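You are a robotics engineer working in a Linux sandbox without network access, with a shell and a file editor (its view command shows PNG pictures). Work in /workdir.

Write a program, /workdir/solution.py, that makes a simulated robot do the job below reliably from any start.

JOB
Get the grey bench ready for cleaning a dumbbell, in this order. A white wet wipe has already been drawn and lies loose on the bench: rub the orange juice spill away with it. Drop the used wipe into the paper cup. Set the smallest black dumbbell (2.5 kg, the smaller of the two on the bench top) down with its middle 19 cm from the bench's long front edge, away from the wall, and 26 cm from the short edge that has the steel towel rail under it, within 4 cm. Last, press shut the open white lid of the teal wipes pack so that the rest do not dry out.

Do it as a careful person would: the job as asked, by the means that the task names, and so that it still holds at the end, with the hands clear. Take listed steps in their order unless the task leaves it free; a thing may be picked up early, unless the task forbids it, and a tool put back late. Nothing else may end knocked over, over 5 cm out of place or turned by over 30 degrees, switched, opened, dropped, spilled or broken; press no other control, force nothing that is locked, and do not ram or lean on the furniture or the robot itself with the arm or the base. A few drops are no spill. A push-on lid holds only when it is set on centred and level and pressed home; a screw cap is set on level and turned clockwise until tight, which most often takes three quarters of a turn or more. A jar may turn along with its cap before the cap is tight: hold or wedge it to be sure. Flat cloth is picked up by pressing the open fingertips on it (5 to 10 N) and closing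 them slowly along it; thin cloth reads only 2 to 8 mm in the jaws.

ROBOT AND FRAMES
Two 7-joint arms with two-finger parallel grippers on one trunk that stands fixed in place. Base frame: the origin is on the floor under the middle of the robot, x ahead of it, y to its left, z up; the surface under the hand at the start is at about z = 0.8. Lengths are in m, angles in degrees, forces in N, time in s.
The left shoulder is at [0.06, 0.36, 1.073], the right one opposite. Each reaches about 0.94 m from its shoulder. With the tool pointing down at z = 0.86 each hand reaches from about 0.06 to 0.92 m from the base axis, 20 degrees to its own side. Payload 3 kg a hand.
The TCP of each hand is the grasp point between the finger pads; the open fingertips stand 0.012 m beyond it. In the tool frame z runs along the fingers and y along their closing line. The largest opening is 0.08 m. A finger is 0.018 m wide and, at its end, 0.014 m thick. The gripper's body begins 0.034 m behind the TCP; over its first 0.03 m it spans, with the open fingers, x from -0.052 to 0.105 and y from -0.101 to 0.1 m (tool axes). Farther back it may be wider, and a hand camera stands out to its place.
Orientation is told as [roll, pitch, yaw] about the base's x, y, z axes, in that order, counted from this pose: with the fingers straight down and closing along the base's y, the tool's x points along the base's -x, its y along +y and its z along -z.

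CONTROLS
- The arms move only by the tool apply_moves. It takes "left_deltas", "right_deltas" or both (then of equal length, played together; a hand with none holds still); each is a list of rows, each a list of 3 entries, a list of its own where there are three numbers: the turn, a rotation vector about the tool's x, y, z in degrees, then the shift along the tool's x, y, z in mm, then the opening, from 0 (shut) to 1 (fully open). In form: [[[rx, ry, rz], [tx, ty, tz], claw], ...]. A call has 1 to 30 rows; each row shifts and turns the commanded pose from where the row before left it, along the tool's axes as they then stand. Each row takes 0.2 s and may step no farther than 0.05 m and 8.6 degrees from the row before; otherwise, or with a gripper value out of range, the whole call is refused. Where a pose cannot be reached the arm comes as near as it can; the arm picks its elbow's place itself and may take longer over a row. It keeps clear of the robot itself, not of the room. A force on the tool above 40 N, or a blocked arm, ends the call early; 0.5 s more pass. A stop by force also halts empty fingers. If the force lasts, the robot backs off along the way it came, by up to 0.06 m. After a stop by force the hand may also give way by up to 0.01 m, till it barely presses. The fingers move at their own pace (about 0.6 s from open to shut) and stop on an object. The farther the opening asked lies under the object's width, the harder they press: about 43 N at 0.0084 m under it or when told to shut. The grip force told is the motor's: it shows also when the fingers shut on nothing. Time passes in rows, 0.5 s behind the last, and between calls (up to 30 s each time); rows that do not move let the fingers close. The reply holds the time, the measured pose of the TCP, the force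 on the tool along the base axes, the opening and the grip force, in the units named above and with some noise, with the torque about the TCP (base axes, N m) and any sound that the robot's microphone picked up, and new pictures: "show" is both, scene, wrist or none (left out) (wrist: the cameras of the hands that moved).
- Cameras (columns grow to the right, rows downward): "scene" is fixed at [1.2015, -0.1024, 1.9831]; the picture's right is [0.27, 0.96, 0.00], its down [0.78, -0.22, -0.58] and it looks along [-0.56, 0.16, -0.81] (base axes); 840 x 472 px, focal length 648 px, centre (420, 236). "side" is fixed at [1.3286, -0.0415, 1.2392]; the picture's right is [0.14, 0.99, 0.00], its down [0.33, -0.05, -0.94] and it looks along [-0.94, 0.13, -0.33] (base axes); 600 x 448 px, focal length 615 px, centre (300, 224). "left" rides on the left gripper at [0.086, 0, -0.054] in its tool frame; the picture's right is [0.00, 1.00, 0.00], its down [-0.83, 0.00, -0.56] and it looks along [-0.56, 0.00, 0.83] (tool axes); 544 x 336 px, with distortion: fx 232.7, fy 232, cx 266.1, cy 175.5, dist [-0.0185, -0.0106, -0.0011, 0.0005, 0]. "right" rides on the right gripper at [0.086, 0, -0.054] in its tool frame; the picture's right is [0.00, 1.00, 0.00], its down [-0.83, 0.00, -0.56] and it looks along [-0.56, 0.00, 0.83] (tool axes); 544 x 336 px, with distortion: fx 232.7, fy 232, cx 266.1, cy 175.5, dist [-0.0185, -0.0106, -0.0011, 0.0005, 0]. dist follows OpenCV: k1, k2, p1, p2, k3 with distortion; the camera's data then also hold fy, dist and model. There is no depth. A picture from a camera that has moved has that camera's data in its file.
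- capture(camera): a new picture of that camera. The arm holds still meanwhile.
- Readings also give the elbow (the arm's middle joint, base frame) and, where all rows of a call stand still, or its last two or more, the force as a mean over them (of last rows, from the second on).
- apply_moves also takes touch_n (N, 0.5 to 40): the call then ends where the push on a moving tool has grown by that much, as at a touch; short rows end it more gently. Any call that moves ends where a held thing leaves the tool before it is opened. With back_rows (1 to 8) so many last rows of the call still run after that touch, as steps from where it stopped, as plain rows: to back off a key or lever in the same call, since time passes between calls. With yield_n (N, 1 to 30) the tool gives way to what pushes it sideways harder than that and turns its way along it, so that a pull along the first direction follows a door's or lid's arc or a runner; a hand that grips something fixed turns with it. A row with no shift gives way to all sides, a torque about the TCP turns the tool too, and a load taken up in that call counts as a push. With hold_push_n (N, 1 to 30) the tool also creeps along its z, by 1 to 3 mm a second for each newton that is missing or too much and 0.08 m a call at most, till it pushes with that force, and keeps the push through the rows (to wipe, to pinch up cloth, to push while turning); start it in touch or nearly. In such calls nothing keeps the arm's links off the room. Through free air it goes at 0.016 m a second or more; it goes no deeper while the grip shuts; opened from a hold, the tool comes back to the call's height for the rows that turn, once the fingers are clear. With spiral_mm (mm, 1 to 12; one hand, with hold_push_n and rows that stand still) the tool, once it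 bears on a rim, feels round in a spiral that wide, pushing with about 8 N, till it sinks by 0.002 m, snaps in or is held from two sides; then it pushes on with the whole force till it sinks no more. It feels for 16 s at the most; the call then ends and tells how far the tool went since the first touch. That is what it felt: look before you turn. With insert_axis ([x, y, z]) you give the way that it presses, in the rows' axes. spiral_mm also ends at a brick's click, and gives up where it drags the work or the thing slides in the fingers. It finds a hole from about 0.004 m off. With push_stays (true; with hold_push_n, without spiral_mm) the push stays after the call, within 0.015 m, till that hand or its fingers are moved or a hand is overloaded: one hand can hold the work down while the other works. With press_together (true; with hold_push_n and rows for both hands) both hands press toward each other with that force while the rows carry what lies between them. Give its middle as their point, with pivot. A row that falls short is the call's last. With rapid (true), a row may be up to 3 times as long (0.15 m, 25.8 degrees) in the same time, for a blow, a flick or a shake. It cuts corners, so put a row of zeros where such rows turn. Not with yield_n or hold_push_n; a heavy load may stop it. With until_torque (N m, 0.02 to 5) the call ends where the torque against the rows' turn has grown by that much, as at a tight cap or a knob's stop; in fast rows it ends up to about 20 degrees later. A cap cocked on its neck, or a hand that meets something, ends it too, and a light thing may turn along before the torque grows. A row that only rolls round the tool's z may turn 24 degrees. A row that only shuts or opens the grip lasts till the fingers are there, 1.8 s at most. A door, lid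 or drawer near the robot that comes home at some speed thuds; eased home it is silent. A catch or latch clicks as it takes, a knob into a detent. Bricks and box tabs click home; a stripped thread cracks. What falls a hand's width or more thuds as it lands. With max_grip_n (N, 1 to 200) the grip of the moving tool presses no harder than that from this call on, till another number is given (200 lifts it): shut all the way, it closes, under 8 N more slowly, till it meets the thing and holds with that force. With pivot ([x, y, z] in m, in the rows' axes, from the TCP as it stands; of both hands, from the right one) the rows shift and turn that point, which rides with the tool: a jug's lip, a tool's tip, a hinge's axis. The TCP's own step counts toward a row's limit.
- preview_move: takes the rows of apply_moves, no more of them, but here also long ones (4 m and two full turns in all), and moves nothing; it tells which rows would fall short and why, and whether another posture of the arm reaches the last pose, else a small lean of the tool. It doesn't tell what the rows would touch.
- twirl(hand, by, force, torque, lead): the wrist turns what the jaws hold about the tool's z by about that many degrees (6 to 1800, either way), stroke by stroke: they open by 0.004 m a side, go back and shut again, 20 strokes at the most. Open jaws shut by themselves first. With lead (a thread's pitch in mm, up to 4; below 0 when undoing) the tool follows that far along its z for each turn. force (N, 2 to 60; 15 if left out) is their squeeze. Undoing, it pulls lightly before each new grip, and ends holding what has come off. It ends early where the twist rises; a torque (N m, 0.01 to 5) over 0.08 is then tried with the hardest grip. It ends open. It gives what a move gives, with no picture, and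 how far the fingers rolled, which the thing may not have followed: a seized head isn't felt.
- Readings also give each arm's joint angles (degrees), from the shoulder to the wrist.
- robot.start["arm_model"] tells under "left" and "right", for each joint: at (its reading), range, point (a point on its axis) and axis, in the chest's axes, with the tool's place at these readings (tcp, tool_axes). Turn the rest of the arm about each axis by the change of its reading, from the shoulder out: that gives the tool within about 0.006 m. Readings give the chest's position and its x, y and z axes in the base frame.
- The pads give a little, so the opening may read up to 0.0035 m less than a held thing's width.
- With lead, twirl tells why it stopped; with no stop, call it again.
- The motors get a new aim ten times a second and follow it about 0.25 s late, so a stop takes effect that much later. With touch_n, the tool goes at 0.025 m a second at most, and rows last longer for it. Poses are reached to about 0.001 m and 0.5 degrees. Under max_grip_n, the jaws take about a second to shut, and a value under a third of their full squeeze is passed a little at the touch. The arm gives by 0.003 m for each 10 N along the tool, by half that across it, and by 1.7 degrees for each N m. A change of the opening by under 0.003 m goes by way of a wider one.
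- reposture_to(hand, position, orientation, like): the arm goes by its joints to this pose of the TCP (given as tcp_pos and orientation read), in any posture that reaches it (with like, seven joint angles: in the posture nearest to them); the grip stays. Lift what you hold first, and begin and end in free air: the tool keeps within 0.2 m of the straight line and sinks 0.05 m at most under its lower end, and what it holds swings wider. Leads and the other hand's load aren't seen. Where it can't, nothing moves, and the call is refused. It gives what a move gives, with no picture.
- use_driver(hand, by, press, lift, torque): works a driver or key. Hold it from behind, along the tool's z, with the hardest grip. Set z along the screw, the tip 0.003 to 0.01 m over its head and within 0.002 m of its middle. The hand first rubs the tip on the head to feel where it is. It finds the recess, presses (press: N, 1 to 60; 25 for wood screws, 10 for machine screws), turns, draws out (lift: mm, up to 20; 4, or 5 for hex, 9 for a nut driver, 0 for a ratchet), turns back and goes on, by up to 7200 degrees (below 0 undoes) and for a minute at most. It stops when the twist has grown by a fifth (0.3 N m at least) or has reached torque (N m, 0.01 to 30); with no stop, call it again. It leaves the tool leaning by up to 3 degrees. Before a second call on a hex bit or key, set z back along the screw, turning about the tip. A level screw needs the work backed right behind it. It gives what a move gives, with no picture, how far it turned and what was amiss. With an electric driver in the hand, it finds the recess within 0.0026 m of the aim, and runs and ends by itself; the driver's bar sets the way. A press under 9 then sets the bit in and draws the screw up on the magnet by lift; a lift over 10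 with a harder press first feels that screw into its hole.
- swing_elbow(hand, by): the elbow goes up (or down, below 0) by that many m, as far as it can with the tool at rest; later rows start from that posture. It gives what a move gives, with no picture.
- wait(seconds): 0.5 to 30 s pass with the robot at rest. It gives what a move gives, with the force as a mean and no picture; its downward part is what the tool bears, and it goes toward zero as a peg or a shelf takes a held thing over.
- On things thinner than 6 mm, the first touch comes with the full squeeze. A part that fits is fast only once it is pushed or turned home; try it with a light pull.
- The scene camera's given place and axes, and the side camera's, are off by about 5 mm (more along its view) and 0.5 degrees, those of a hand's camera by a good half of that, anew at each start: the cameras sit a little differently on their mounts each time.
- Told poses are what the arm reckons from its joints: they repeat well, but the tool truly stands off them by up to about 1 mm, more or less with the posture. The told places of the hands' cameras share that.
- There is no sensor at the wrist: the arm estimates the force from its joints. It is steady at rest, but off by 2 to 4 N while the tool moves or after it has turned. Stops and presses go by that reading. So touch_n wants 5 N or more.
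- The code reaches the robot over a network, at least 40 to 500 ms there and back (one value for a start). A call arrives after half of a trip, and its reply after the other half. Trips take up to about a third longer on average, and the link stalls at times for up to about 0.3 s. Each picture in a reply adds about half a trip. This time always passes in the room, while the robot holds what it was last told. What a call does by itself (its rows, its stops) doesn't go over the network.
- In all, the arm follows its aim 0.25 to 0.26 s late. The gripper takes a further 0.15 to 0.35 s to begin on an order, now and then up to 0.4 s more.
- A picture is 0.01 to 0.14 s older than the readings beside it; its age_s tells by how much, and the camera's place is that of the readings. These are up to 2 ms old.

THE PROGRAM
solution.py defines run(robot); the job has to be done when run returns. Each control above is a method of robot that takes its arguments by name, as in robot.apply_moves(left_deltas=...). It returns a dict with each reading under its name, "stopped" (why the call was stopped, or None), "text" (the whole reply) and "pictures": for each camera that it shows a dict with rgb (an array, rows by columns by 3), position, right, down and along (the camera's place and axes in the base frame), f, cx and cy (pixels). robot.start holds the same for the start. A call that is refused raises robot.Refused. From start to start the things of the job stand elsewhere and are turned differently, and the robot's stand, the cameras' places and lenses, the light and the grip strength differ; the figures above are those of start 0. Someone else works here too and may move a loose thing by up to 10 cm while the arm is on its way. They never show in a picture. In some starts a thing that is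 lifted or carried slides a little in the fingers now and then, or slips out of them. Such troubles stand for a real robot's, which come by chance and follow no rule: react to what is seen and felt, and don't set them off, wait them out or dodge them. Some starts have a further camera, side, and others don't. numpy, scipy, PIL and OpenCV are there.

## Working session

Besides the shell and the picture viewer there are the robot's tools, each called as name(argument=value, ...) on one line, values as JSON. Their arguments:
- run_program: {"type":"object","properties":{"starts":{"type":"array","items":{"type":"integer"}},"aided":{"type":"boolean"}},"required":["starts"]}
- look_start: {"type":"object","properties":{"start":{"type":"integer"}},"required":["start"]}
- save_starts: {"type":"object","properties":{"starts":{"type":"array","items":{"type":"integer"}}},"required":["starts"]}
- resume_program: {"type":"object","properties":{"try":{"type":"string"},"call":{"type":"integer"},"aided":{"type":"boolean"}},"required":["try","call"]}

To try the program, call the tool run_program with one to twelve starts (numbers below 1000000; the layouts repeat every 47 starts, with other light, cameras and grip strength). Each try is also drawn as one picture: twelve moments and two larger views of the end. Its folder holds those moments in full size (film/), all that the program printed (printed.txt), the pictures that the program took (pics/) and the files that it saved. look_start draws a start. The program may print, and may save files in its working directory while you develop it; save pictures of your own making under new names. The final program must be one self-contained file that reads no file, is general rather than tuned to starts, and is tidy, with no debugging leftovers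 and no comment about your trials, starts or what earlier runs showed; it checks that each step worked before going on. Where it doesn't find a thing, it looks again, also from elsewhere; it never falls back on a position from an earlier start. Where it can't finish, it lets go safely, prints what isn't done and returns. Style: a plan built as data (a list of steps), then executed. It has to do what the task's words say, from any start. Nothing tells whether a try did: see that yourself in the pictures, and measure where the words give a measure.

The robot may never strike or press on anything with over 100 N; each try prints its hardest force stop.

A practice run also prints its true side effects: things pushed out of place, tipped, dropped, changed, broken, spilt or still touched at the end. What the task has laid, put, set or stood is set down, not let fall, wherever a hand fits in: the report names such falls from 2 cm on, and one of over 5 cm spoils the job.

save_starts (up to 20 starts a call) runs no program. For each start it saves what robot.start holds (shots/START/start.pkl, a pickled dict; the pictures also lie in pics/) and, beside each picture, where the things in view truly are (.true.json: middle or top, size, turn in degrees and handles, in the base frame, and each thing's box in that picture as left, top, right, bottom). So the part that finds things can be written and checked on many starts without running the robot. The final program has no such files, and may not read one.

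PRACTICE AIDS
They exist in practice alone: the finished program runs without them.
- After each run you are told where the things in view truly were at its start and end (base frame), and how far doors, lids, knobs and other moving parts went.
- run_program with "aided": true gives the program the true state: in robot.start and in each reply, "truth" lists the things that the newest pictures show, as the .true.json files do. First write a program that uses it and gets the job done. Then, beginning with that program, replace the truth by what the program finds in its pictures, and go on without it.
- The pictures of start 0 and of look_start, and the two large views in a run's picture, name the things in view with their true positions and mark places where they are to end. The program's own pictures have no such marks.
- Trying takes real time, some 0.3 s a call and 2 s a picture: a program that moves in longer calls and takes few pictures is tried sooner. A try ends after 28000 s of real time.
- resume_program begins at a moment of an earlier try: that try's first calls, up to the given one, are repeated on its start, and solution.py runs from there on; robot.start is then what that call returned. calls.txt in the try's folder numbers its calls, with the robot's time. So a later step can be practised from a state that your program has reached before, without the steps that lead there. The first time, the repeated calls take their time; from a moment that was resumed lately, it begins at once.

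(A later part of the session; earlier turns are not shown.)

```bash
cd /workdir; cat dev/parts/30_find.py dev/parts/40_hand.py
```

```text
# Finding things. Each finder gives None where the views do not show its thing beyond doubt.

def find_bench(views):
    """Fits the front edge, the short edge on the robot's side and the dark strip along the wall."""
    step, pivot = 0.002, np.array([0.5, 0.0, BENCH_Z])

    def brightening(yaw, along, across):
        """For each line across this heading, how evenly the picture gets lighter over it, near it and farther off."""
        points = pivot + along[:, None, None] * heading(yaw) + across[None, :, None] * heading(yaw + 90)
        gains = []
        for view in views:
            light = view.at(view.light, points)
            both = []
            for width in (3, 15):
                smooth = cv2.filter2D(light, -1, np.r_[-np.ones(width), 0, np.ones(width)][:, None] / width)
                both.append(np.clip(smooth, -0.4, 0.4))
            gains.append(np.where(both[0] * both[1] > 0, np.sign(both[0]) * np.minimum(*np.abs(both)), 0 * both[0]))
        return known_mean(np.array(gains), (0, 2), least=len(across) // 2)

    def crest(profile, offsets):
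        best = int(np.argmax(profile))
        near = slice(max(best - 3, 0), best + 4)
        return np.average(offsets[near], weights=np.maximum(profile[near] - profile[best] / 2, 1e-9)), profile[best]

    def edges(yaw):
        ys, xs = np.arange(-0.4, 0.1, step), np.arange(-0.35, 0.1, step)
        front, front_score = crest(brightening(yaw + 90, ys, -np.arange(-0.1, 0.35, 0.006)), ys)
        short, short_score = crest(brightening(yaw, xs, front + np.arange(0.01, 0.5, 0.006)), xs)
        return short, front, short_score, front_score

    yaw = max(np.arange(-12.0, 12.1, 1.5), key=lambda turn: sum(edges(turn)[2:]))
    yaw = max(yaw + np.arange(-0.75, 0.8, 0.25), key=lambda turn: sum(edges(turn)[2:]))
    short, front, short_score, front_score = edges(yaw)
    ys = front + np.arange(0.5, 1.0, step)
    back, back_score = crest(-brightening(yaw + 90, ys, -short - np.arange(0.02, 0.5, 0.006)), ys)
    DEBUG["bench"] = short_score, front_score, back_score
    if min(short_score, front_score, back_score) < 0.08:
        return None
    return Bench(pivot + short * heading(yaw) + front * heading(yaw + 90), yaw, back - front)


def dumbbell_outline(views, dumbbell, reach):
    """How well the outlines of the two discs lie on edges that are dark within, from 0 to 1."""
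    turns = np.radians(np.arange(0, 360, 7.5))[:, None]
    ring = np.cos(turns) * heading(dumbbell.yaw + 90) + np.sin(turns) * UP
    half = (dumbbell.OUTER - dumbbell.INNER) / 2
    profile = [(-half, -0.003), (0.003 - half, 0), (half - 0.003, 0), (half, -0.003)]
    shape = np.vstack([ring * (dumbbell.RADIUS + bevel) + along * heading(dumbbell.yaw) for along, bevel in profile])
    gains = []
    for view, disc in itertools.product(views, dumbbell.discs()):
        hull = cv2.convexHull(np.clip(view.pixels(disc + shape), -3000, 3000).astype(np.float32))[:, 0]
        hull = np.vstack([hull, hull[:1]])
        run = np.r_[0, np.cumsum(np.linalg.norm(np.diff(hull, axis=0), axis=1))]
        marks = np.linspace(0, run[-1], 48, endpoint=False)
        outline = np.stack([np.interp(marks, run, hull[:, i]) for i in (0, 1)], -1)
        out = (np.roll(outline, -1, 0) - np.roll(outline, 1, 0))[:, ::-1] * [1, -1]
        out /= np.maximum(np.linalg.norm(out, axis=1, keepdims=True), 1e-9)
        size = max(reach * view.focal[0] / np.linalg.norm(disc - view.place), 1.5)
        light = view.at_pixels(view.light, outline + size * np.array([-1, -0.6, -0.2, 0.2, 0.6, 1])[:, None, None] * out)
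        shade = np.exp(np.minimum(light, 0))
        gains.append(np.clip(shade[3:].mean(0) - shade[:3].mean(0), -0.1, 0.6) * (light[0] < -0.6))
    return known_mean(np.array(gains), least=70) / 0.6


def find_dumbbell(views, bench, area=WORK_AREA):
    """Looks for two black discs of the small dumbbell's size with a bright handle between them."""
    step, yaws = 0.008, np.arange(0, 180, 6.0)
    grid = plane(*area, BENCH_Z + Dumbbell.RADIUS, step)
    disc = np.mean([seen(views, "dark", grid + lift * UP) for lift in (-0.04, -0.028, 0.028, 0.038, 0.048)], 0)
    disc *= bench.inset(grid) > -0.01
    bright = 1 - seen(views, "dark", grid + 0.01 * UP)

    def shifted(image, yaw, by):
        return ndimage.shift(image, -by * heading(yaw)[:2] / step, order=1)

    spread = (Dumbbell.INNER + Dumbbell.OUTER) / 2
    scores = np.array([shifted(disc, yaw, spread) * shifted(disc, yaw, -spread)
                       * np.mean([shifted(bright, yaw, by) for by in (-0.03, 0, 0.03)], 0) for yaw in yaws])

    def built(numbers):
        return Dumbbell(np.array([numbers[0], numbers[1], grid[0, 0, 2]]), numbers[2])

    def roughly(numbers):
        return dumbbell_outline(views, built(numbers), 0.012)

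    guesses = [[*grid[i, j, :2], yaws[turn]] for turn, i, j in peaks(scores, 80, 3) if scores[turn, i, j] > 0.15]
    if not guesses:
        return None
    fits = [climb(roughly, guess, np.array([0.006, 0.006, 5])) for guess in sorted(guesses, key=roughly)[-3:]]
    numbers, score = climb(lambda numbers: dumbbell_outline(views, built(numbers), 0.003),
                           max(fits, key=lambda fit: fit[1])[0], np.array([0.002, 0.002, 1.5]))
    DEBUG["dumbbell"] = score, scores.max()
    return built(numbers) if score > 0.2 else None


def find_rim(views, bench, area, height, radius, contrast, width, least):
    """Looks for a thin light ring at this height over the bench. Gives how much of it shows, and its middle."""
    step, margin = 0.002, radius + 0.01
    grid = plane(*[(low - margin, high + margin) for low, high in area], BENCH_Z + height, step)
    outs = heading(np.arange(0, 360, 7.5))[:, 1::-1] / step
    totals, count = np.zeros((len(views), *grid.shape[:2])), 0
    for view, total in zip(views, totals):
        light = view.at(cv2.GaussianBlur(view.light, (0, 0), 0.5), grid)
        for out in outs:
            inner, on, outer = (cv2.warpAffine(light, np.c_[np.eye(2), -by * out], light.shape[::-1],
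                                               borderValue=np.nan) for by in (radius - width, radius, radius + width))
            gain = np.clip((on - (inner + outer) / 2) / contrast, -1, 1) * (np.abs(inner - outer) < 25 * contrast)
            total += np.nan_to_num(gain)
            count = count + np.isfinite(gain)
    scores = ndimage.maximum_filter(totals, (1, 5, 5)).sum(0) / np.maximum(count, least * len(outs))
    scores *= bench.inset(grid) > 0.02
    best = np.unravel_index(np.argmax(scores), scores.shape)
    sharp = totals.sum(0) * (np.linalg.norm(grid - grid[best], axis=-1) < 0.012)
    weights = np.maximum(sharp - 0.6 * sharp.max(), 0) + 1e-12
    DEBUG["rim"] = scores[best], (scores * (np.linalg.norm(grid - grid[best], axis=-1) > 0.03)).max()
    return scores[best], np.average(grid.reshape(-1, 3), 0, weights.ravel())


def find_cup(views, bench, area=WORK_AREA):
    """Looks for the white rim of the paper cup."""
    score, top = find_rim(views, bench, area, CUP_HEIGHT, CUP_RADIUS - 0.0015, contrast=0.06, width=0.004,
                          least=0.6 if len(views) == 1 else 1.4)
    return Upright(top, CUP_RADIUS) if score > 0.68 else None


def find_jug(views, bench):
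    """Looks along the wall for the faint rim of the clear jug."""
    wall = bench.place(0.2, bench.width)[1]
    area = WORK_AREA[0], (wall - 0.1, wall - JUG_RADIUS)
    score, top = max((find_rim([view], bench, area, JUG_HEIGHT, JUG_RADIUS - 0.001, contrast=0.01, width=0.003, least=1)
                      for view in views), key=lambda fit: fit[0])
    DEBUG["jug"] = score
    return Upright(top, JUG_RADIUS) if score > 0.35 else None


def find_bottles(views, bench):
    """Looks for columns of red, green or blue that begin at the bench's top."""
    step = 0.006
    grid = plane(*WORK_AREA, BENCH_Z, step)
    column = np.mean([seen(views, "gaudy", grid + height * UP) for height in np.linspace(0.005, 0.17, 12)], 0)
    column -= 0.7 * seen(views, "gaudy", grid - 0.05 * UP)
    column = cv2.GaussianBlur(column * (bench.inset(grid) > 0), (0, 0), 0.018 / step)
    bottles = []
    DEBUG["bottles"] = []
    while column.max() > 0.5:
        DEBUG["bottles"].append(column.max())
        foot = grid[np.unravel_index(np.argmax(column), column.shape)]
        bottles.append(Upright(foot + BOTTLE_HEIGHT * UP, BOTTLE_RADIUS))
        column[np.linalg.norm(grid - foot, axis=-1) < 0.06] = 0
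    return bottles


def edge_steps(views, feature, points, outward, reach):
    """By how much the feature is stronger just inside these points of an outline than just outside."""
    offsets = reach * np.array([0.3, 0.65, 1])[:, None, None] * outward
    return np.array([(view.at(getattr(view, feature), points - offsets)
                      - view.at(getattr(view, feature), points + offsets)).mean(0) for view in views])


def pack_outline(views, pack, reach):
    """How well the pack's sides and ends, and the ends of its white frame, lie on the border of the teal."""
    along, back = heading(pack.yaw - 90), heading(pack.yaw)
    spread, seam = np.linspace(-1, 1, 8), -pack.HEIGHT / 2
    edges = []
    for sign in (-1, 1):
        edges.append((pack.point(sign * pack.FRAME_HALF_LENGTH, 0.025 * spread), -sign * along))
        edges.append((pack.point(sign * pack.HALF_LENGTH, 0.04 * spread, seam), sign * along))
        edges += [(pack.point(end * 0.085 + 0.02 * spread, sign * pack.HALF_WIDTH, seam), sign * back) for end in (-1, 1)]
    points, outward = np.vstack([edge[0] for edge in edges]), np.repeat([edge[1] for edge in edges], len(spread), 0)
    return known_mean(edge_steps(views, "teal", points, outward, reach), least=50)


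def lid_outline(views, pack):
    """How well the three free edges of the lid lie on edges in the pictures."""
    along, spread = heading(pack.yaw - 90), np.linspace(0, 1, 10)
    out = pack.on_lid(0, 1, pack.lid_angle) - pack.on_lid(0, 0, 0)
    sides = [pack.on_lid(sign * pack.FRAME_HALF_LENGTH, 0.015 + 0.045 * spread, pack.lid_angle) for sign in (-1, 1)]
    ends = [pack.on_lid(sign * (0.017 + 0.03 * spread), pack.LID, pack.lid_angle) for sign in (-1, 1)]
    points, outward = np.vstack(sides + ends), np.repeat([-along, along, out, out], len(spread), 0)
    steps = {feature: edge_steps(views, feature, points, outward, 0.007) for feature in ("light", "blue", "teal")}
    change = np.abs(steps["light"]) / 0.25 + np.abs(steps["blue"]) / 0.1
    return known_mean(np.minimum(change, 1) * (steps["teal"] < 0.3), least=25)


def find_pack(views, bench, area=WORK_AREA):
    """Looks for a teal rectangle of the pack's size with a white middle, then for the lid on either long side."""
    step, yaws = 0.006, np.arange(0, 180, 7.5)
    grid = plane(*area, BENCH_Z + 0.65 * Pack.HEIGHT, step)
    teal = seen(views, "teal", grid).astype(np.float32)
    offsets = plane(*around((0, 0), 26.5 * step), 0, step) + [step / 2, step / 2, 0]
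    scores = []
    for yaw in yaws:
        along, back = np.abs(offsets @ heading(yaw - 90)), np.abs(offsets @ heading(yaw))
        ends = (along > Pack.FRAME_HALF_LENGTH) & (along < Pack.HALF_LENGTH) & (back < Pack.HALF_WIDTH)
        rest = (along < Pack.HALF_LENGTH + 0.02) & (back < Pack.HALF_WIDTH + 0.02) & ~ends
        scores.append(cv2.filter2D(teal, -1, ends / ends.sum() - rest / rest.sum(), borderType=cv2.BORDER_CONSTANT))
    turn, i, j = np.unravel_index(np.argmax(scores), np.shape(scores))

    def built(numbers, lid_angle=0):
        return Pack(np.array([numbers[0], numbers[1], BENCH_Z + Pack.HEIGHT]), numbers[2], lid_angle)

    numbers = [*grid[i, j, :2], yaws[turn]]
    for reach in (0.015, 0.007):
        numbers, score = climb(lambda trial: pack_outline(views, built(trial), reach), numbers,
                               np.array([0.003, 0.003, 2]))
    standing = max((built(numbers + [0, 0, flip], angle) for flip in (0, 180) for angle in range(100, 135, 5)),
                   key=lambda pack: lid_outline(views, pack))
    DEBUG["pack"] = score, lid_outline(views, standing)
    if score < 0.25:
        return None
    return standing if lid_outline(views, standing) > 0.72 else built(numbers)


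def workable(grid, bench):
    """Where on this grid the bench's top lies open to the left hand."""
    return (bench.inset(grid) > 0.012) & (np.linalg.norm((grid - SHOULDERS["left"])[..., :2], axis=-1) < 0.92)


def strongest_patch(grid, evidence):
    """The points that show something, as far as they lie about the densest of them."""
    densest = np.unravel_index(np.argmax(cv2.GaussianBlur(evidence, (0, 0), 0.02 / PATCH_STEP)), evidence.shape)
    return ((evidence > 0.4) & (np.linalg.norm(grid - grid[densest], axis=-1) < 0.08)).astype(np.uint8)


def find_juice(views, bench, area=WORK_AREA):
    """Looks for orange that lies flat on the bench."""
    grid = plane(*area, BENCH_Z, PATCH_STEP)
    wet = strongest_patch(grid, seen(views, "orange", grid, min(len(views), 3)) * workable(grid, bench))
    DEBUG["juice"] = wet.sum() * 0.04
    return Patch(grid[wet > 0]) if wet.sum() > 2 else None


def find_wipe(views, bench, area=WORK_AREA):
    """Looks for a heap of sharp creases, white or stained, away from all that is black or of another colour."""
    grid = plane(*area, BENCH_Z + 0.012, PATCH_STEP)
    creases = []
    for view in views:
        light = view.at(view.light, grid)
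        known = cv2.erode(np.isfinite(light).astype(np.uint8), round_brush(1))
        edges = cv2.morphologyEx(np.nan_to_num(light), cv2.MORPH_GRADIENT, round_brush(1))
        black = cv2.erode((view.at(view.light, grid) < -1.2).astype(np.uint8), round_brush(4))
        foreign = cv2.erode((view.at(view.foreign, grid) > 0.5).astype(np.uint8), round_brush(1))
        clear = cv2.dilate(black | foreign, round_brush(10)) == 0
        creases.append(np.where(known, ramp(edges, 0.12, 0.26) * clear, np.nan))
    heap = strongest_patch(grid, known_mean(np.array(creases), 0, min(len(views), 2)) * workable(grid, bench))
    heap = ndimage.binary_fill_holes(cv2.morphologyEx(heap, cv2.MORPH_CLOSE, round_brush(6)))
    labels, _ = ndimage.label(cv2.morphologyEx(heap.astype(np.uint8), cv2.MORPH_OPEN, round_brush(2)))
    sizes = np.bincount(labels.ravel(), minlength=2)[1:] * PATCH_STEP ** 2
    DEBUG["wipe"] = sizes.max() * 1e4
    DEBUG["heap"] = known_mean(np.array(creases), 0, min(len(views), 2)) * workable(grid, bench), labels == sizes.argmax() + 1
    return Patch(grid[labels == sizes.argmax() + 1]) if sizes.max() > 0.001 else None

# The hands.

ROOM, TIGHT = 0.03, 0.003  # the gap to other things that a hand would like, and the least that it takes
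YAWS = np.arange(-250, 251, 10.0)
PARKED = {"left": pose([0.42, 0.32, 1.2]), "right": pose([0.45, -0.38, 1.15])}
WAD = np.vstack([corners([0.052, -0.052], [-0.009, 0.009], [-0.015, 0.018]),
                 corners([0.02, -0.02], [-0.025, 0.025], [-0.02, 0.025])])  # a pinched wipe, in the tool's frame


class Setback(Exception):
    """Something went otherwise than meant. The step is taken up again from a fresh look."""


def hand_points(claw):
    """Points on the skin of a hand, in the tool's frame."""
    gap = claw * FULL_OPENING / 2
    fingers = [corners([-0.009, 0.009], [-gap - thick, -gap, gap, gap + thick], [z])
               for z, thick in ((FINGERTIP, 0.014), (-0.011, 0.02))]
    body = corners([-0.03, 0.03], np.linspace(-0.104, 0.104, 11), [-0.034, -0.07, -0.105])
    ends = corners([0], [-0.104, 0.104], [-0.034, -0.07, -0.105])
    box = corners([-0.052], [-0.018, 0.018], [-0.045, -0.082])
    camera = [corners([x], [-0.021, 0.021], [z])
              for x, z in ((0.055, -0.07), (0.075, -0.06), (0.093, -0.048), (0.113, -0.066), (0.1, -0.09))]
    wrist = [0.06 * heading(np.arange(0, 360, 30.0)) + z * UP for z in (-0.14, -0.18, -0.22)]
    return np.vstack([*fingers, body, ends, box, *camera, *wrist])


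def gaps(poses, points, things):
    """How near these points of the tool come to each of the things as it goes through these poses."""
    poses = np.array(poses)
    swept = poses[:, None, :3] + points @ tool_axes(poses).transpose(0, 2, 1)
    return np.array([ROOM] + [thing.distance(swept).min() for thing in things])


def may_reach(side, poses):
    """A quick guess from the arm's length and the wrist's range of turn."""
    back = -tool_axes(poses)[..., 2]
    wrist = poses[..., :3] + 0.207 * back - SHOULDERS[side]
    along = (wrist * back).sum(-1)
    stretch = np.hypot(along, np.sqrt((wrist ** 2).sum(-1) - along ** 2) - 0.088)
    turn = (poses[..., 3] - np.degrees(np.arctan2(wrist[..., 1], wrist[..., 0]))) * (1 if side == "left" else -1)
    return (stretch < 0.71) & (turn > -198) & (turn < 108)


class Hand:
    """One arm. It keeps track of the commanded pose, from which apply_moves counts its rows."""

    def __init__(self, robot, side, readings):
        self.robot, self.side = robot, side
        self.readings = readings  # the latest of both arms
        self.aim = read_pose(readings, side, 0)
        self.claw = min(self.width / FULL_OPENING, 1.0)
        self.sounds = ""
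        self.grey = None

    @property
    def width(self):
        return self.readings[self.side + "_width"]

    @property
    def load(self):
        return -self.readings[self.side + "_contact_force"][2]

    @property
    def holds(self):
        return self.claw == 0 and self.width > 0.0012

    def _take(self, reply):
        self.readings.update(reply)
        self.sounds += str(reply.get("heard", ""))
        reached = read_pose(reply, self.side, self.aim[3])
        miss = reached - self.aim
        if reply["stopped"] or np.linalg.norm(miss[:3]) > 0.003 or np.linalg.norm(miss[3:]) > 2:
            self.aim = reached

    def move(self, poses, **options):
        """Goes through up to 30 poses, one to a row. Tells whether a touch that was asked for ended the move."""
        reply = self.robot.apply_moves(**{self.side + "_deltas": rows_through(self.aim, poses, self.claw)}, **options)
        self.aim = np.array(poses[-1])
        self._take(reply)
        if reply["stopped"] and "as much as was asked" not in reply["stopped"]:
            raise Setback(f"the {self.side} arm {reply['stopped'].splitlines()[0]}")
        return bool(reply["stopped"])

    def go(self, target, step=0.04, **options):
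        """Goes in a straight line."""
        for _ in range(4):
            if self.move(between(self.aim, target, step)[:30], **options):
                return True
            if np.linalg.norm(self.aim[:3] - target[:3]) < 0.005 and np.linalg.norm(self.aim[3:] - target[3:]) < 3:
                return False
        raise Setback(f"the {self.side} arm falls short of its aim")

    def feel(self, target, slack, force=6):
        """Goes slowly toward the target until it touches something within this slack of it. Tells whether it did."""
        for _ in range(3):
            touched = self.go(target, 0.005, touch_n=force)
            if not touched or np.linalg.norm(self.aim[:3] - target[:3]) < slack:
                return touched
        raise Setback(f"the {self.side} hand met something on its way")

    def grip(self, claw, **options):
        self.claw = claw
        self.move([self.aim], **options)

    def pause(self, seconds):
        self._take(self.robot.wait(seconds=seconds))

    def travel(self, target, things, step=0.04):
        """Goes straight to the target where the way is free, and else over what stands in it."""
        points = np.vstack([hand_points(max(self.claw, self.width / FULL_OPENING))] + [WAD + 0.02 * UP] * self.holds)
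        wanted = gaps([self.aim, target], points, things).clip(max=ROOM) - 0.003
        routes = [[target]] + [[raised(end, z - end[2]) for end in (self.aim, target)] + [target]
                               for z in np.arange(max(self.aim[2], target[2]), 1.25, 0.03)]

        def is_free(route):
            return np.all(gaps(through([self.aim, *route], 0.02), points, things) >= wanted)

        for stop in next(filter(is_free, routes), routes[-1]):
            if np.abs(stop - self.aim).max() > 0.001:
                self.go(stop, step)

    def can_go(self, way):
        poses = between(self.aim, way[0], 0.2, 30) + list(way[1:])
        rows = rows_through(self.aim, poses[:30], self.claw)
        return "fall short" not in self.robot.preview_move(**{self.side + "_deltas": rows})["text"]

    def choose(self, options, points, things, yaw=None):
        """Of these pairs of a way (a list of poses) and its cost, the way that is roomy, upright and within reach."""
        ways = np.array([way for way, _ in options])
        turns = np.abs(ways[:, 0, 3] - (self.aim[3] if yaw is None else yaw))
        costs = (np.array([cost for _, cost in options]) + (np.linalg.norm(ways[:, 0, 4:], axis=1) / 55) ** 2
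                 + turns / 2000 + 0.04 * (turns > 3))
        queue = sorted((costs[i], i, False) for i in np.flatnonzero(may_reach(self.side, ways).all(1)))
        refusals = 0
        while queue and refusals < 25:
            cost, index, weighed = heapq.heappop(queue)
            if not weighed:
                room = gaps(ways[index], points, things)
                if room.min() > TIGHT:
                    heapq.heappush(queue, (cost + np.sum(ramp(room, ROOM, 0) ** 2), index, True))
            elif self.can_go(ways[index]):
                return ways[index]
            else:
                refusals += 1
        raise Setback(f"the {self.side} hand finds no free way to its work")

    def look(self):
        view = View({**self.readings, **self.robot.capture(camera=self.side)}, self.side, self.grey)
        self.grey = view.grey
        if self.holds:
            view.hide(self.aim[:3] + WAD @ tool_axes(self.aim).T)
        return view
```

```bash
cd /workdir; cat dev/parts/50_job.py dev/parts/60_steps.py dev/parts/70_plan.py dev/tail.py
```

```text
# The job: what is known of the bench, and how it is kept up to date.

SURVEYS = [
    {"right": [pose([0.62, -0.1, 1.14], 30), eye_at([0.4, -0.12, 1.22], 0, 28)],
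     "left": [pose([0.6, 0.3, 1.17]), eye_at([0.42, 0.3, 1.26], 0, 24)]},
    {"right": [eye_at([0.62, -0.02, 1.24], 20, 20), eye_at([0.36, -0.02, 1.2], 0, 15)],
     "left": [eye_at([0.62, 0.26, 1.26], -20, 18), eye_at([0.38, 0.22, 1.24], 0, 15)]},
    {"right": [eye_at([0.5, -0.2, 1.15], 45, 5), eye_at([0.48, -0.02, 1.3], 0, 25)],
     "left": [eye_at([0.5, 0.36, 1.22], -50, 8), eye_at([0.48, 0.24, 1.3], 0, 25)]},
]
SOLID_FINDERS = {"cup": find_cup, "pack": find_pack, "dumbbell": find_dumbbell}
FLAT_FINDERS = {"juice": find_juice, "wipe": find_wipe}


class Job:
    def __init__(self, robot):
        readings = dict(robot.start)
        self.left, self.right = Hand(robot, "left", readings), Hand(robot, "right", readings)
        self.bench = None
        self.things = {}
        self.bystanders = []
        self.wipe_is_used = False

    def obstacles(self, but=None):
        solids = [thing for name, thing in self.things.items() if name in SOLID_FINDERS and name != but]
        return solids + self.bystanders + [self.bench] * (self.bench is not None)

    def travel(self, hand, target):
        """Takes one hand to the target, once the other is out of its way."""
        other = self.right if hand is self.left else self.left
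        if apart(other.aim, PARKED[other.side]) > 0.01:
            self.park(other)
        hand.travel(target, self.obstacles())

    def park(self, hand):
        hand.travel(PARKED[hand.side], self.obstacles())

    def unhidden(self, views, name):
        """The views without the things that could be taken for this one."""
        rivals = [thing for thing in self.obstacles() if thing is not self.bench]
        if name == "wipe" and not self.wipe_is_used and "juice" in self.things:
            rivals.append(self.things["juice"])
        return [view.without(rivals) for view in views]

    def spot(self, name, views, area=WORK_AREA):
        """Looks for a thing in these views, and notes where it is. Tells whether it was found."""
        if name in SOLID_FINDERS:
            found = SOLID_FINDERS[name](views, self.bench, area)
        else:
            found = FLAT_FINDERS[name](self.unhidden(views, name), self.bench, area)
        if name == "pack" and found and not found.lid_angle and name in self.things:
            found.yaw += 180 * np.round((self.things[name].yaw - found.yaw) / 180)
        if found:
            self.things[name] = found
        return found is not None

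    def notice_moves(self, view):
        """Notes the new place of any thing that this view plainly shows to have been moved."""
        for name, find in SOLID_FINDERS.items():
            known = self.things[name]
            found = view.shows(known) and find([view], self.bench, around(known.middle, 0.24))
            if found and view.shows(found) and 0.025 < apart(found.middle, known.middle) < 0.13:
                self.spot(name, [view], around(known.middle, 0.24))

    def survey(self, *flat_things):
        """Looks over the bench with both hands, from new places each time, until all that is needed is found."""
        missing = [*SOLID_FINDERS, *flat_things]
        for viewpoints in SURVEYS:
            views = []
            for hand in (self.right, self.left):
                hand.claw = hand.claw if hand.holds else NEARLY_SHUT
                for viewpoint in viewpoints[hand.side]:
                    self.travel(hand, viewpoint)
                    views.append(hand.look())
            self.bench = self.bench or find_bench(views)
            if self.bench:
                missing = [name for name in missing if name in FLAT_FINDERS or not self.spot(name, views)]
                if not self.bystanders:
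                    self.bystanders = find_bottles(views, self.bench)
                    self.bystanders += filter(None, [find_jug(self.unhidden(views, "jug"), self.bench)])
                if not set(missing) & set(SOLID_FINDERS):
                    missing = [name for name in missing if not self.spot(name, views)]
                if not missing:
                    return
        raise Setback(f"the {missing[0] if self.bench else 'bench'} is nowhere to be seen")

    def look_down(self, hand, point, yaw=None, slant=60):
        """Takes a picture of a point from above, clear of the fingers and of what they hold."""
        off_centre, height = (24 if hand.holds else 15), 0.26
        options = []
        for turn, pitch in corners(YAWS, [-20, -10, 0, 10, 18]):
            sight = CAMERA_TILT - off_centre - pitch
            eye = point + height * (UP - np.tan(np.radians(sight)) * heading(turn))
            options.append(([eye_at(eye, turn, pitch)], (sight / slant) ** 2))
        self.travel(hand, hand.choose(options, hand_points(hand.claw), self.obstacles(), yaw)[0])
        view = hand.look()
        self.notice_moves(view)
        return view

    def home_in(self, hand, name, plan):
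        """Comes down toward a thing, looking on the way, as it may have been moved. Gives the way to go on by.

        plan(yaw) gives a way for the thing as last seen, best at this turn; the way begins close over the thing.
        """
        def found_in(view):
            return self.spot(name, [view], around(self.things[name].middle, 0.22))

        way, seen_before = plan(None), None
        for _ in range(4):
            if not found_in(self.look_down(hand, self.things[name].middle, way[0][3])):
                raise Setback(f"the {name} is no longer where it was")
            from_above = self.things[name].middle
            way = plan(way[0][3])
            self.travel(hand, way[0])
            if seen_before is not None and apart(seen_before, from_above) < 0.01:
                return way
            if found_in(hand.look()) and apart(self.things[name].middle, from_above) < 0.02:
                return way
            seen_before = from_above
        raise Setback(f"the {name} does not stay in one place")


# The steps. Each returns once it has seen that its part holds, and raises Setback otherwise.

def look_over_bench(job):
    job.survey("juice", "wipe")


def take_wipe(job):
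    """Pinches the wipe up with the left hand, unless that holds it already."""
    hand = job.left
    if hand.holds:
        return

    def plan(yaw):
        wipe, options = job.things["wipe"], []
        for turn in YAWS:
            length = np.ptp(wipe.span(turn))
            for pitch in (-20, -10, 0, 10, 20, 30):
                grasp = pitched([*wipe.middle[:2], BENCH_Z + FINGERTIP], turn, pitch)
                options.append(([backed(grasp, 0.075), backed(grasp, 0.035), grasp], 4 * length))
        return hand.choose(options, hand_points(1), job.obstacles(), yaw)

    hand.claw = 1.0
    _, low, grasp = job.home_in(hand, "wipe", plan)
    hand.go(low, 0.015)
    hand.feel(backed(grasp, -0.012), slack=0.026)
    hand.go(backed(hand.aim, 0.003))
    hand.grip(0.0)
    hand.go(backed(grasp, 0.06), 0.015)
    if not hand.holds:
        raise Setback("the fingers missed the wipe")


def plan_strokes(job, juice):
    """Strokes across the juice, along the fingers' closing line, so that the pinched wipe lies broadside on."""
    options = []
    for turn in YAWS:
        ahead, aside = heading(turn), heading(turn + 90)
        lane = min(np.ptp(juice.span(turn)) / 4, 0.014)
        for pitch, shift, run_out in corners([-15, 0, 15, 28], [-0.024, -0.012, 0, 0.012, 0.024], [0.03, 0.012]):
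            middle = juice.middle + (juice.span(turn).mean() + shift) * ahead + FINGERTIP * UP
            ends = juice.span(turn + 90) + [-run_out, run_out]
            loop = [pitched(middle + side * lane * ahead + along * aside, turn, pitch)
                    for side in (1, -1) for along in np.linspace(*ends[::side], 3)]
            options.append(([raised(loop[0], 0.05), *loop], (shift / 0.03) ** 2 + 0.2 * (run_out < 0.02)))
    return job.left.choose(options, hand_points(0), job.obstacles())


def rub_juice_away(job):
    hand = job.left
    spill = job.things["juice"]
    for rubs in itertools.count():
        take_wipe(job)
        view = job.look_down(hand, spill.middle)
        if not hand.holds:
            raise Setback("the wipe has slipped out")
        if not job.spot("juice", [view], around(spill.middle, 0.06)) and job.wipe_is_used:
            return
        if rubs == 4:
            raise Setback("some juice is left")
        hover, *loop = plan_strokes(job, job.things["juice"])
        job.travel(hand, hover)
        hand.feel(raised(loop[0], -0.012), slack=0.03)
        job.wipe_is_used = True
        for lap in (loop + loop[:1], loop[:1] + loop[::-1]):
            lap = [raised(stop, hand.aim[2] - stop[2]) for stop in lap]
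            hand.move(through([hand.aim, *lap[1:]], 0.016)[:30], hold_push_n=5)
        hand.go(raised(hand.aim, 0.05), 0.015)


def drop_wipe_into_cup(job):
    hand = job.left

    def plan(yaw):
        rim, options = job.things["cup"].middle, []
        leans = [(0, 0)] + [lean * heading(toward)[:2] for lean, toward in corners([10, 20, 30, 40], range(0, 360, 45))]
        for turn, lean, share in itertools.product(YAWS, leans, (1, 0.4)):
            depth = 0.022 * share * (1 - np.hypot(*lean) / 40)
            way = [pose(rim + height * UP, turn, lean) for height in (0.07, 0.03, -depth)]
            options.append((way, 0.6 * (1 - share)))
        return hand.choose(options, hand_points(0.3), job.obstacles(but="cup"), yaw)

    take_wipe(job)
    hover, _, inside = job.home_in(hand, "cup", plan)
    hand.feel(inside, slack=0.025)
    hand.grip(0.33)
    hand.pause(1.0)
    hand.go(hover, 0.01)
    view = job.look_down(hand, job.things["cup"].middle, slant=25)
    job.spot("cup", [view], around(job.things["cup"].middle, 0.12))
    if not cup_holds_wipe(view, job.things["cup"]):
        raise Setback("the wipe is not seen in the cup")


def cup_holds_wipe(view, cup):
    return True


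def set_down(hand):
    """Lowers a held dumbbell until the bench bears it, and lets go without setting it rolling."""
    resting = raised(hand.aim, BENCH_Z + Dumbbell.RADIUS - hand.aim[2])
    hand.go(raised(resting, -0.012), 0.003, touch_n=15)
    for _ in range(8):
        if hand.load < 6:
            break
        hand.move([raised(hand.aim, -0.0015)])
    hand.grip(0.54)
    hand.pause(1.0)
    hand.grip(0.75)
    hand.go(raised(hand.aim, 0.075), 0.015)


def place_dumbbell(job, from_front_edge, from_rail_edge, within):
    hand, pitch, lift = job.right, 9, 0.014
    goal = job.bench.place(from_rail_edge, from_front_edge) + Dumbbell.RADIUS * UP
    carried = Dumbbell(np.zeros(3), 0).solids()[0] * 0.9

    def plan(yaw):
        dumbbell, options = job.things["dumbbell"], []
        for flip, turn, detour in corners([-360, -180, 0, 180], range(-90, 91, 15), [0, -0.05, 0.05]):
            grasp = pitched(dumbbell.middle, dumbbell.yaw + flip, pitch)
            end = pitched(goal + lift * UP, grasp[3] + turn, pitch)
            halfway = pitched((grasp + end)[:3] / 2 + detour * heading(job.bench.yaw + 90), grasp[3] + turn / 2, pitch)
            halfway[2] = end[2]
            carry = [*np.linspace(raised(grasp, lift), halfway, 3), *np.linspace(halfway, end, 3)[1:]]
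            options.append(([raised(grasp, 0.075), grasp, *carry], abs(turn) / 400 + 4 * abs(detour)))
        return hand.choose(options, np.vstack([hand_points(0.75), carried]), job.obstacles(but="dumbbell"), yaw)

    def is_placed():
        view = job.look_down(hand, job.things["dumbbell"].middle)
        if not job.spot("dumbbell", [view], around(job.things["dumbbell"].middle, 0.22)):
            raise Setback("the dumbbell is no longer where it was")
        return apart(job.things["dumbbell"].middle, goal) < within / 2

    hand.claw = 0.75
    if apart(job.things["dumbbell"].middle, goal) < within and is_placed():
        return
    _, grasp, *carry = job.home_in(hand, "dumbbell", plan)
    if hand.feel(grasp, slack=0.005, force=8):
        hand.go(raised(hand.aim, 0.002))
    hand.grip(0.0)
    if abs(hand.width - 2 * Dumbbell.HANDLE) > 0.008:
        raise Setback("the fingers missed the dumbbell's handle")
    hand.go(carry[0], 0.004)
    for stop in carry[2::2]:
        if not hand.holds:
            raise Setback("the dumbbell has slipped out")
        hand.go(stop, 0.01)
    job.things["dumbbell"] = Dumbbell(goal, carry[-1][3])
    set_down(hand)
    if not is_placed():
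        raise Setback("the dumbbell lies off its place")


def shut_lid(job):
    hand, radius = job.left, 0.056

    def arc(pack, turn, along, lean, angles):
        """The fingertips' leading edge follows the back of the lid about the hinge."""
        crosswise = np.radians(turn - pack.yaw)
        edge = 0.009 * abs(np.cos(crosswise)) + (0.014 + NEARLY_SHUT * FULL_OPENING / 2) * abs(np.sin(crosswise))
        tips = pack.on_lid(along, radius, np.array(angles)) + edge * heading(pack.yaw)
        return [backed(pose(tip, turn, lean), FINGERTIP) for tip in tips]

    def plan(yaw):
        pack, options = job.things["pack"], []
        leans = [(0, 0)] + [12 * heading(pack.yaw + toward)[:2] for toward in (90, 180, 270)]
        for turn, along, lean in itertools.product(YAWS, (0, -0.02, 0.02), leans):
            first, *rest = arc(pack, turn, along, lean, range(125, 10, -10))
            behind = first + [*0.027 * heading(pack.yaw), 0, 0, 0] - [0, 0, 0.005, 0, 0, 0]
            over = raised(rest[-1], 0.1)
            way = [over, raised(behind, over[2] - behind[2]), behind, first, *rest, raised(rest[-1], -0.014)]
            options.append((way, 10 * abs(along) + 0.3 * np.sin(np.radians(turn - pack.yaw)) ** 2))
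        return hand.choose(options, hand_points(NEARLY_SHUT), job.obstacles(but="pack"), yaw)

    hand.claw = NEARLY_SHUT
    over, high, behind, *sweep, shut = job.home_in(hand, "pack", plan)
    hand.go(high, 0.03)
    hand.feel(behind, slack=0.004)
    hand.sounds = ""
    hand.move(between(hand.aim, sweep[0], 0.01) + sweep[1:])
    for force in (6, 10, 16):
        hand.go(raised(shut, -0.015), 0.003, touch_n=force)
        if "click" in hand.sounds:
            break
    pressed_home = "click" in hand.sounds or hand.aim[2] < shut[2] + 0.008
    hand.go(over, 0.02)
    view = job.look_down(hand, job.things["pack"].middle)
    if not job.spot("pack", [view], around(job.things["pack"].middle, 0.22)) or job.things["pack"].lid_angle:
        raise Setback("the lid is not seen to be down")
    if not pressed_home:
        raise Setback("the lid has not latched")


def clear_hands(job):
    for hand in (job.left, job.right):
        job.park(hand)


def back_off(job):
    """Sets a held dumbbell down and takes both hands up out of the work. A held wipe is kept."""
    for hand in (job.right, job.left):
        if hand.aim[2] > BENCH_Z + 0.19:
            continue
        if hand is job.right and hand.holds:
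            set_down(hand)
        elif hand is job.right and hand.claw == 0:
            hand.grip(0.75)
        hand.go(raised(hand.aim, 0.05), 0.015)


def let_go(job):
    """Leaves nothing in the hands, and takes them away from the bench."""
    back_off(job)
    if job.left.holds:
        resting = pose([*job.things["wipe"].middle[:2], BENCH_Z + FINGERTIP + 0.01], 0)
        job.travel(job.left, raised(resting, 0.06))
        job.left.feel(resting, slack=0.06)
        job.left.grip(0.6)
        back_off(job)
    clear_hands(job)


# The plan.

@dataclass
class Step:
    task: str
    action: object
    needs_wipe: bool = False
    tries: int = 4


PLAN = [
    Step("look over the bench", look_over_bench, tries=1),
    Step("rub the juice away", rub_juice_away, needs_wipe=True, tries=6),
    Step("drop the wipe into the cup", drop_wipe_into_cup, needs_wipe=True, tries=6),
    Step("set the small dumbbell in its place",
         functools.partial(place_dumbbell, from_front_edge=0.19, from_rail_edge=0.26, within=0.04), tries=6),
    Step("press the lid shut", shut_lid),
    Step("take the hands away", clear_hands),
]


def carry_out(job, step, mishaps):
    """Tries a step until it holds, with a fresh look over the bench after each setback."""
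    for attempt in range(step.tries):
        try:
            if attempt:
                back_off(job)
                job.survey(*["wipe"] * (step.needs_wipe and not job.left.holds))
            step.action(job)
            return True
        except mishaps as mishap:
            print(f"While trying to {step.task}: {mishap}.")
    return False


def run(robot):
    job, mishaps = Job(robot), (Setback, robot.Refused)
    for number, step in enumerate(PLAN):
        if not carry_out(job, step, mishaps):
            try:
                let_go(job)
            except mishaps as mishap:
                print(f"While letting go: {mishap}.")
            print("Not done:", "; ".join(undone.task for undone in PLAN[number:]))
            return
        print("Done:", step.task)


# ---- dev harness ----
import pickle, time
_run = run
LOG = []
def _f(x): return np.array2string(np.array(x, float), precision=3, suppress_small=True, max_line_width=300, separator=' ')
class _Spy:
    def __init__(s, robot):
        s.r = robot; s.start = robot.start; s.Refused = robot.Refused; s.n = 0; s.T = {}; s.last = {}
        s.see(robot.start)
    def see(s, r):
        s.last.update(r)
        for t in r.get('truth', []): s.T[t['name']] = t
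    def __getattr__(s, name):
        def call(**k):
            s.n += 1
            try: r = getattr(s.r, name)(**k)
            except s.Refused as e:
                OUT.write(f'{s.n} {name} REFUSED {e}\n'); raise
            s.see(r)
            if name == 'preview_move':
                if 'every row' not in r['text']: OUT.write(f'{s.n} preview {r["text"][:170]}\n')
                return r
            side = k.get('camera') or ('left' if 'left_deltas' in k else 'right' if 'right_deltas' in k else None)
            if name == 'capture':
                q = {a: b for a, b in s.last.items() if a not in ('text', 'pictures')}
                q['pictures'] = {c: {**{a: b for a, b in p.items() if a != 'rgb'}, 'png': cv2.imencode('.png', p['rgb'])[1]} for c, p in r['pictures'].items()}
                LOG.append((s.n, q)); OUT.write(f'{s.n} capture {side}\n')
            elif side:
                rows = k[side + '_deltas']
                OUT.write(f"{s.n} t={r['time']} {side} n={len(rows)} c={rows[0][2]} { {a: b for a, b in k.items() if 'deltas' not in a} or ''} {_f(read_pose(r, side, 0))} F={r[side + '_contact_force']} w={r[side + '_width']} ey={r[side + '_elbow'][1]:.2f} {r.get('heard', '')} {(r['stopped'] or '')[:110]!r}\n")
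            OUT.flush()
            return r
        return call
def _wrap_spot():
    spot = Job.spot
    names = {'cup': 'paper cup', 'pack': 'wipes pack', 'dumbbell': 'short two and a half kilo dumbbell', 'wipe': 'drawn wet wipe'}
    def spy(job, name, views, area=WORK_AREA):
        ok = spot(job, name, views, area); t = job.left.robot.T.get(names.get(name))
        th = job.things.get(name)
        extra = (f' yaw={th.yaw:.1f}' if hasattr(th, 'yaw') else '') + (f' lid={th.lid_angle}' if hasattr(th, 'lid_angle') else '')
        OUT.write(f"   spot {name} {_f(th.middle[:2]) if ok else None}{extra} score={_f(DEBUG.get('rim' if name == 'cup' else name, 0))}" + (f" err={_f((th.middle - t['centre'])[:2])}" if ok and t else '') + '\n')
        return ok
    Job.spot = spy
    choose = Hand.choose
    def spy2(hand, options, points, things, yaw=None):
        t = time.process_time(); way = choose(hand, options, points, things, yaw)
        OUT.write(f"   choose {len(options)} -> {_f(way[0])} gap={gaps(way, points, things)[1:].min():.3f} cpu={time.process_time() - t:.1f}\n")
        return way
    Hand.choose = spy2
def run(robot):
    global OUT, print
    OUT = open('trace.txt', 'w'); _print = print
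    def print(*a):
        _print(*a); OUT.write('>>> ' + ' '.join(map(str, a)) + '\n')
    _wrap_spot()
    try: _run(_Spy(robot))
    finally:
        OUT.close(); pickle.dump(LOG, open('log.pkl', 'wb'))
```

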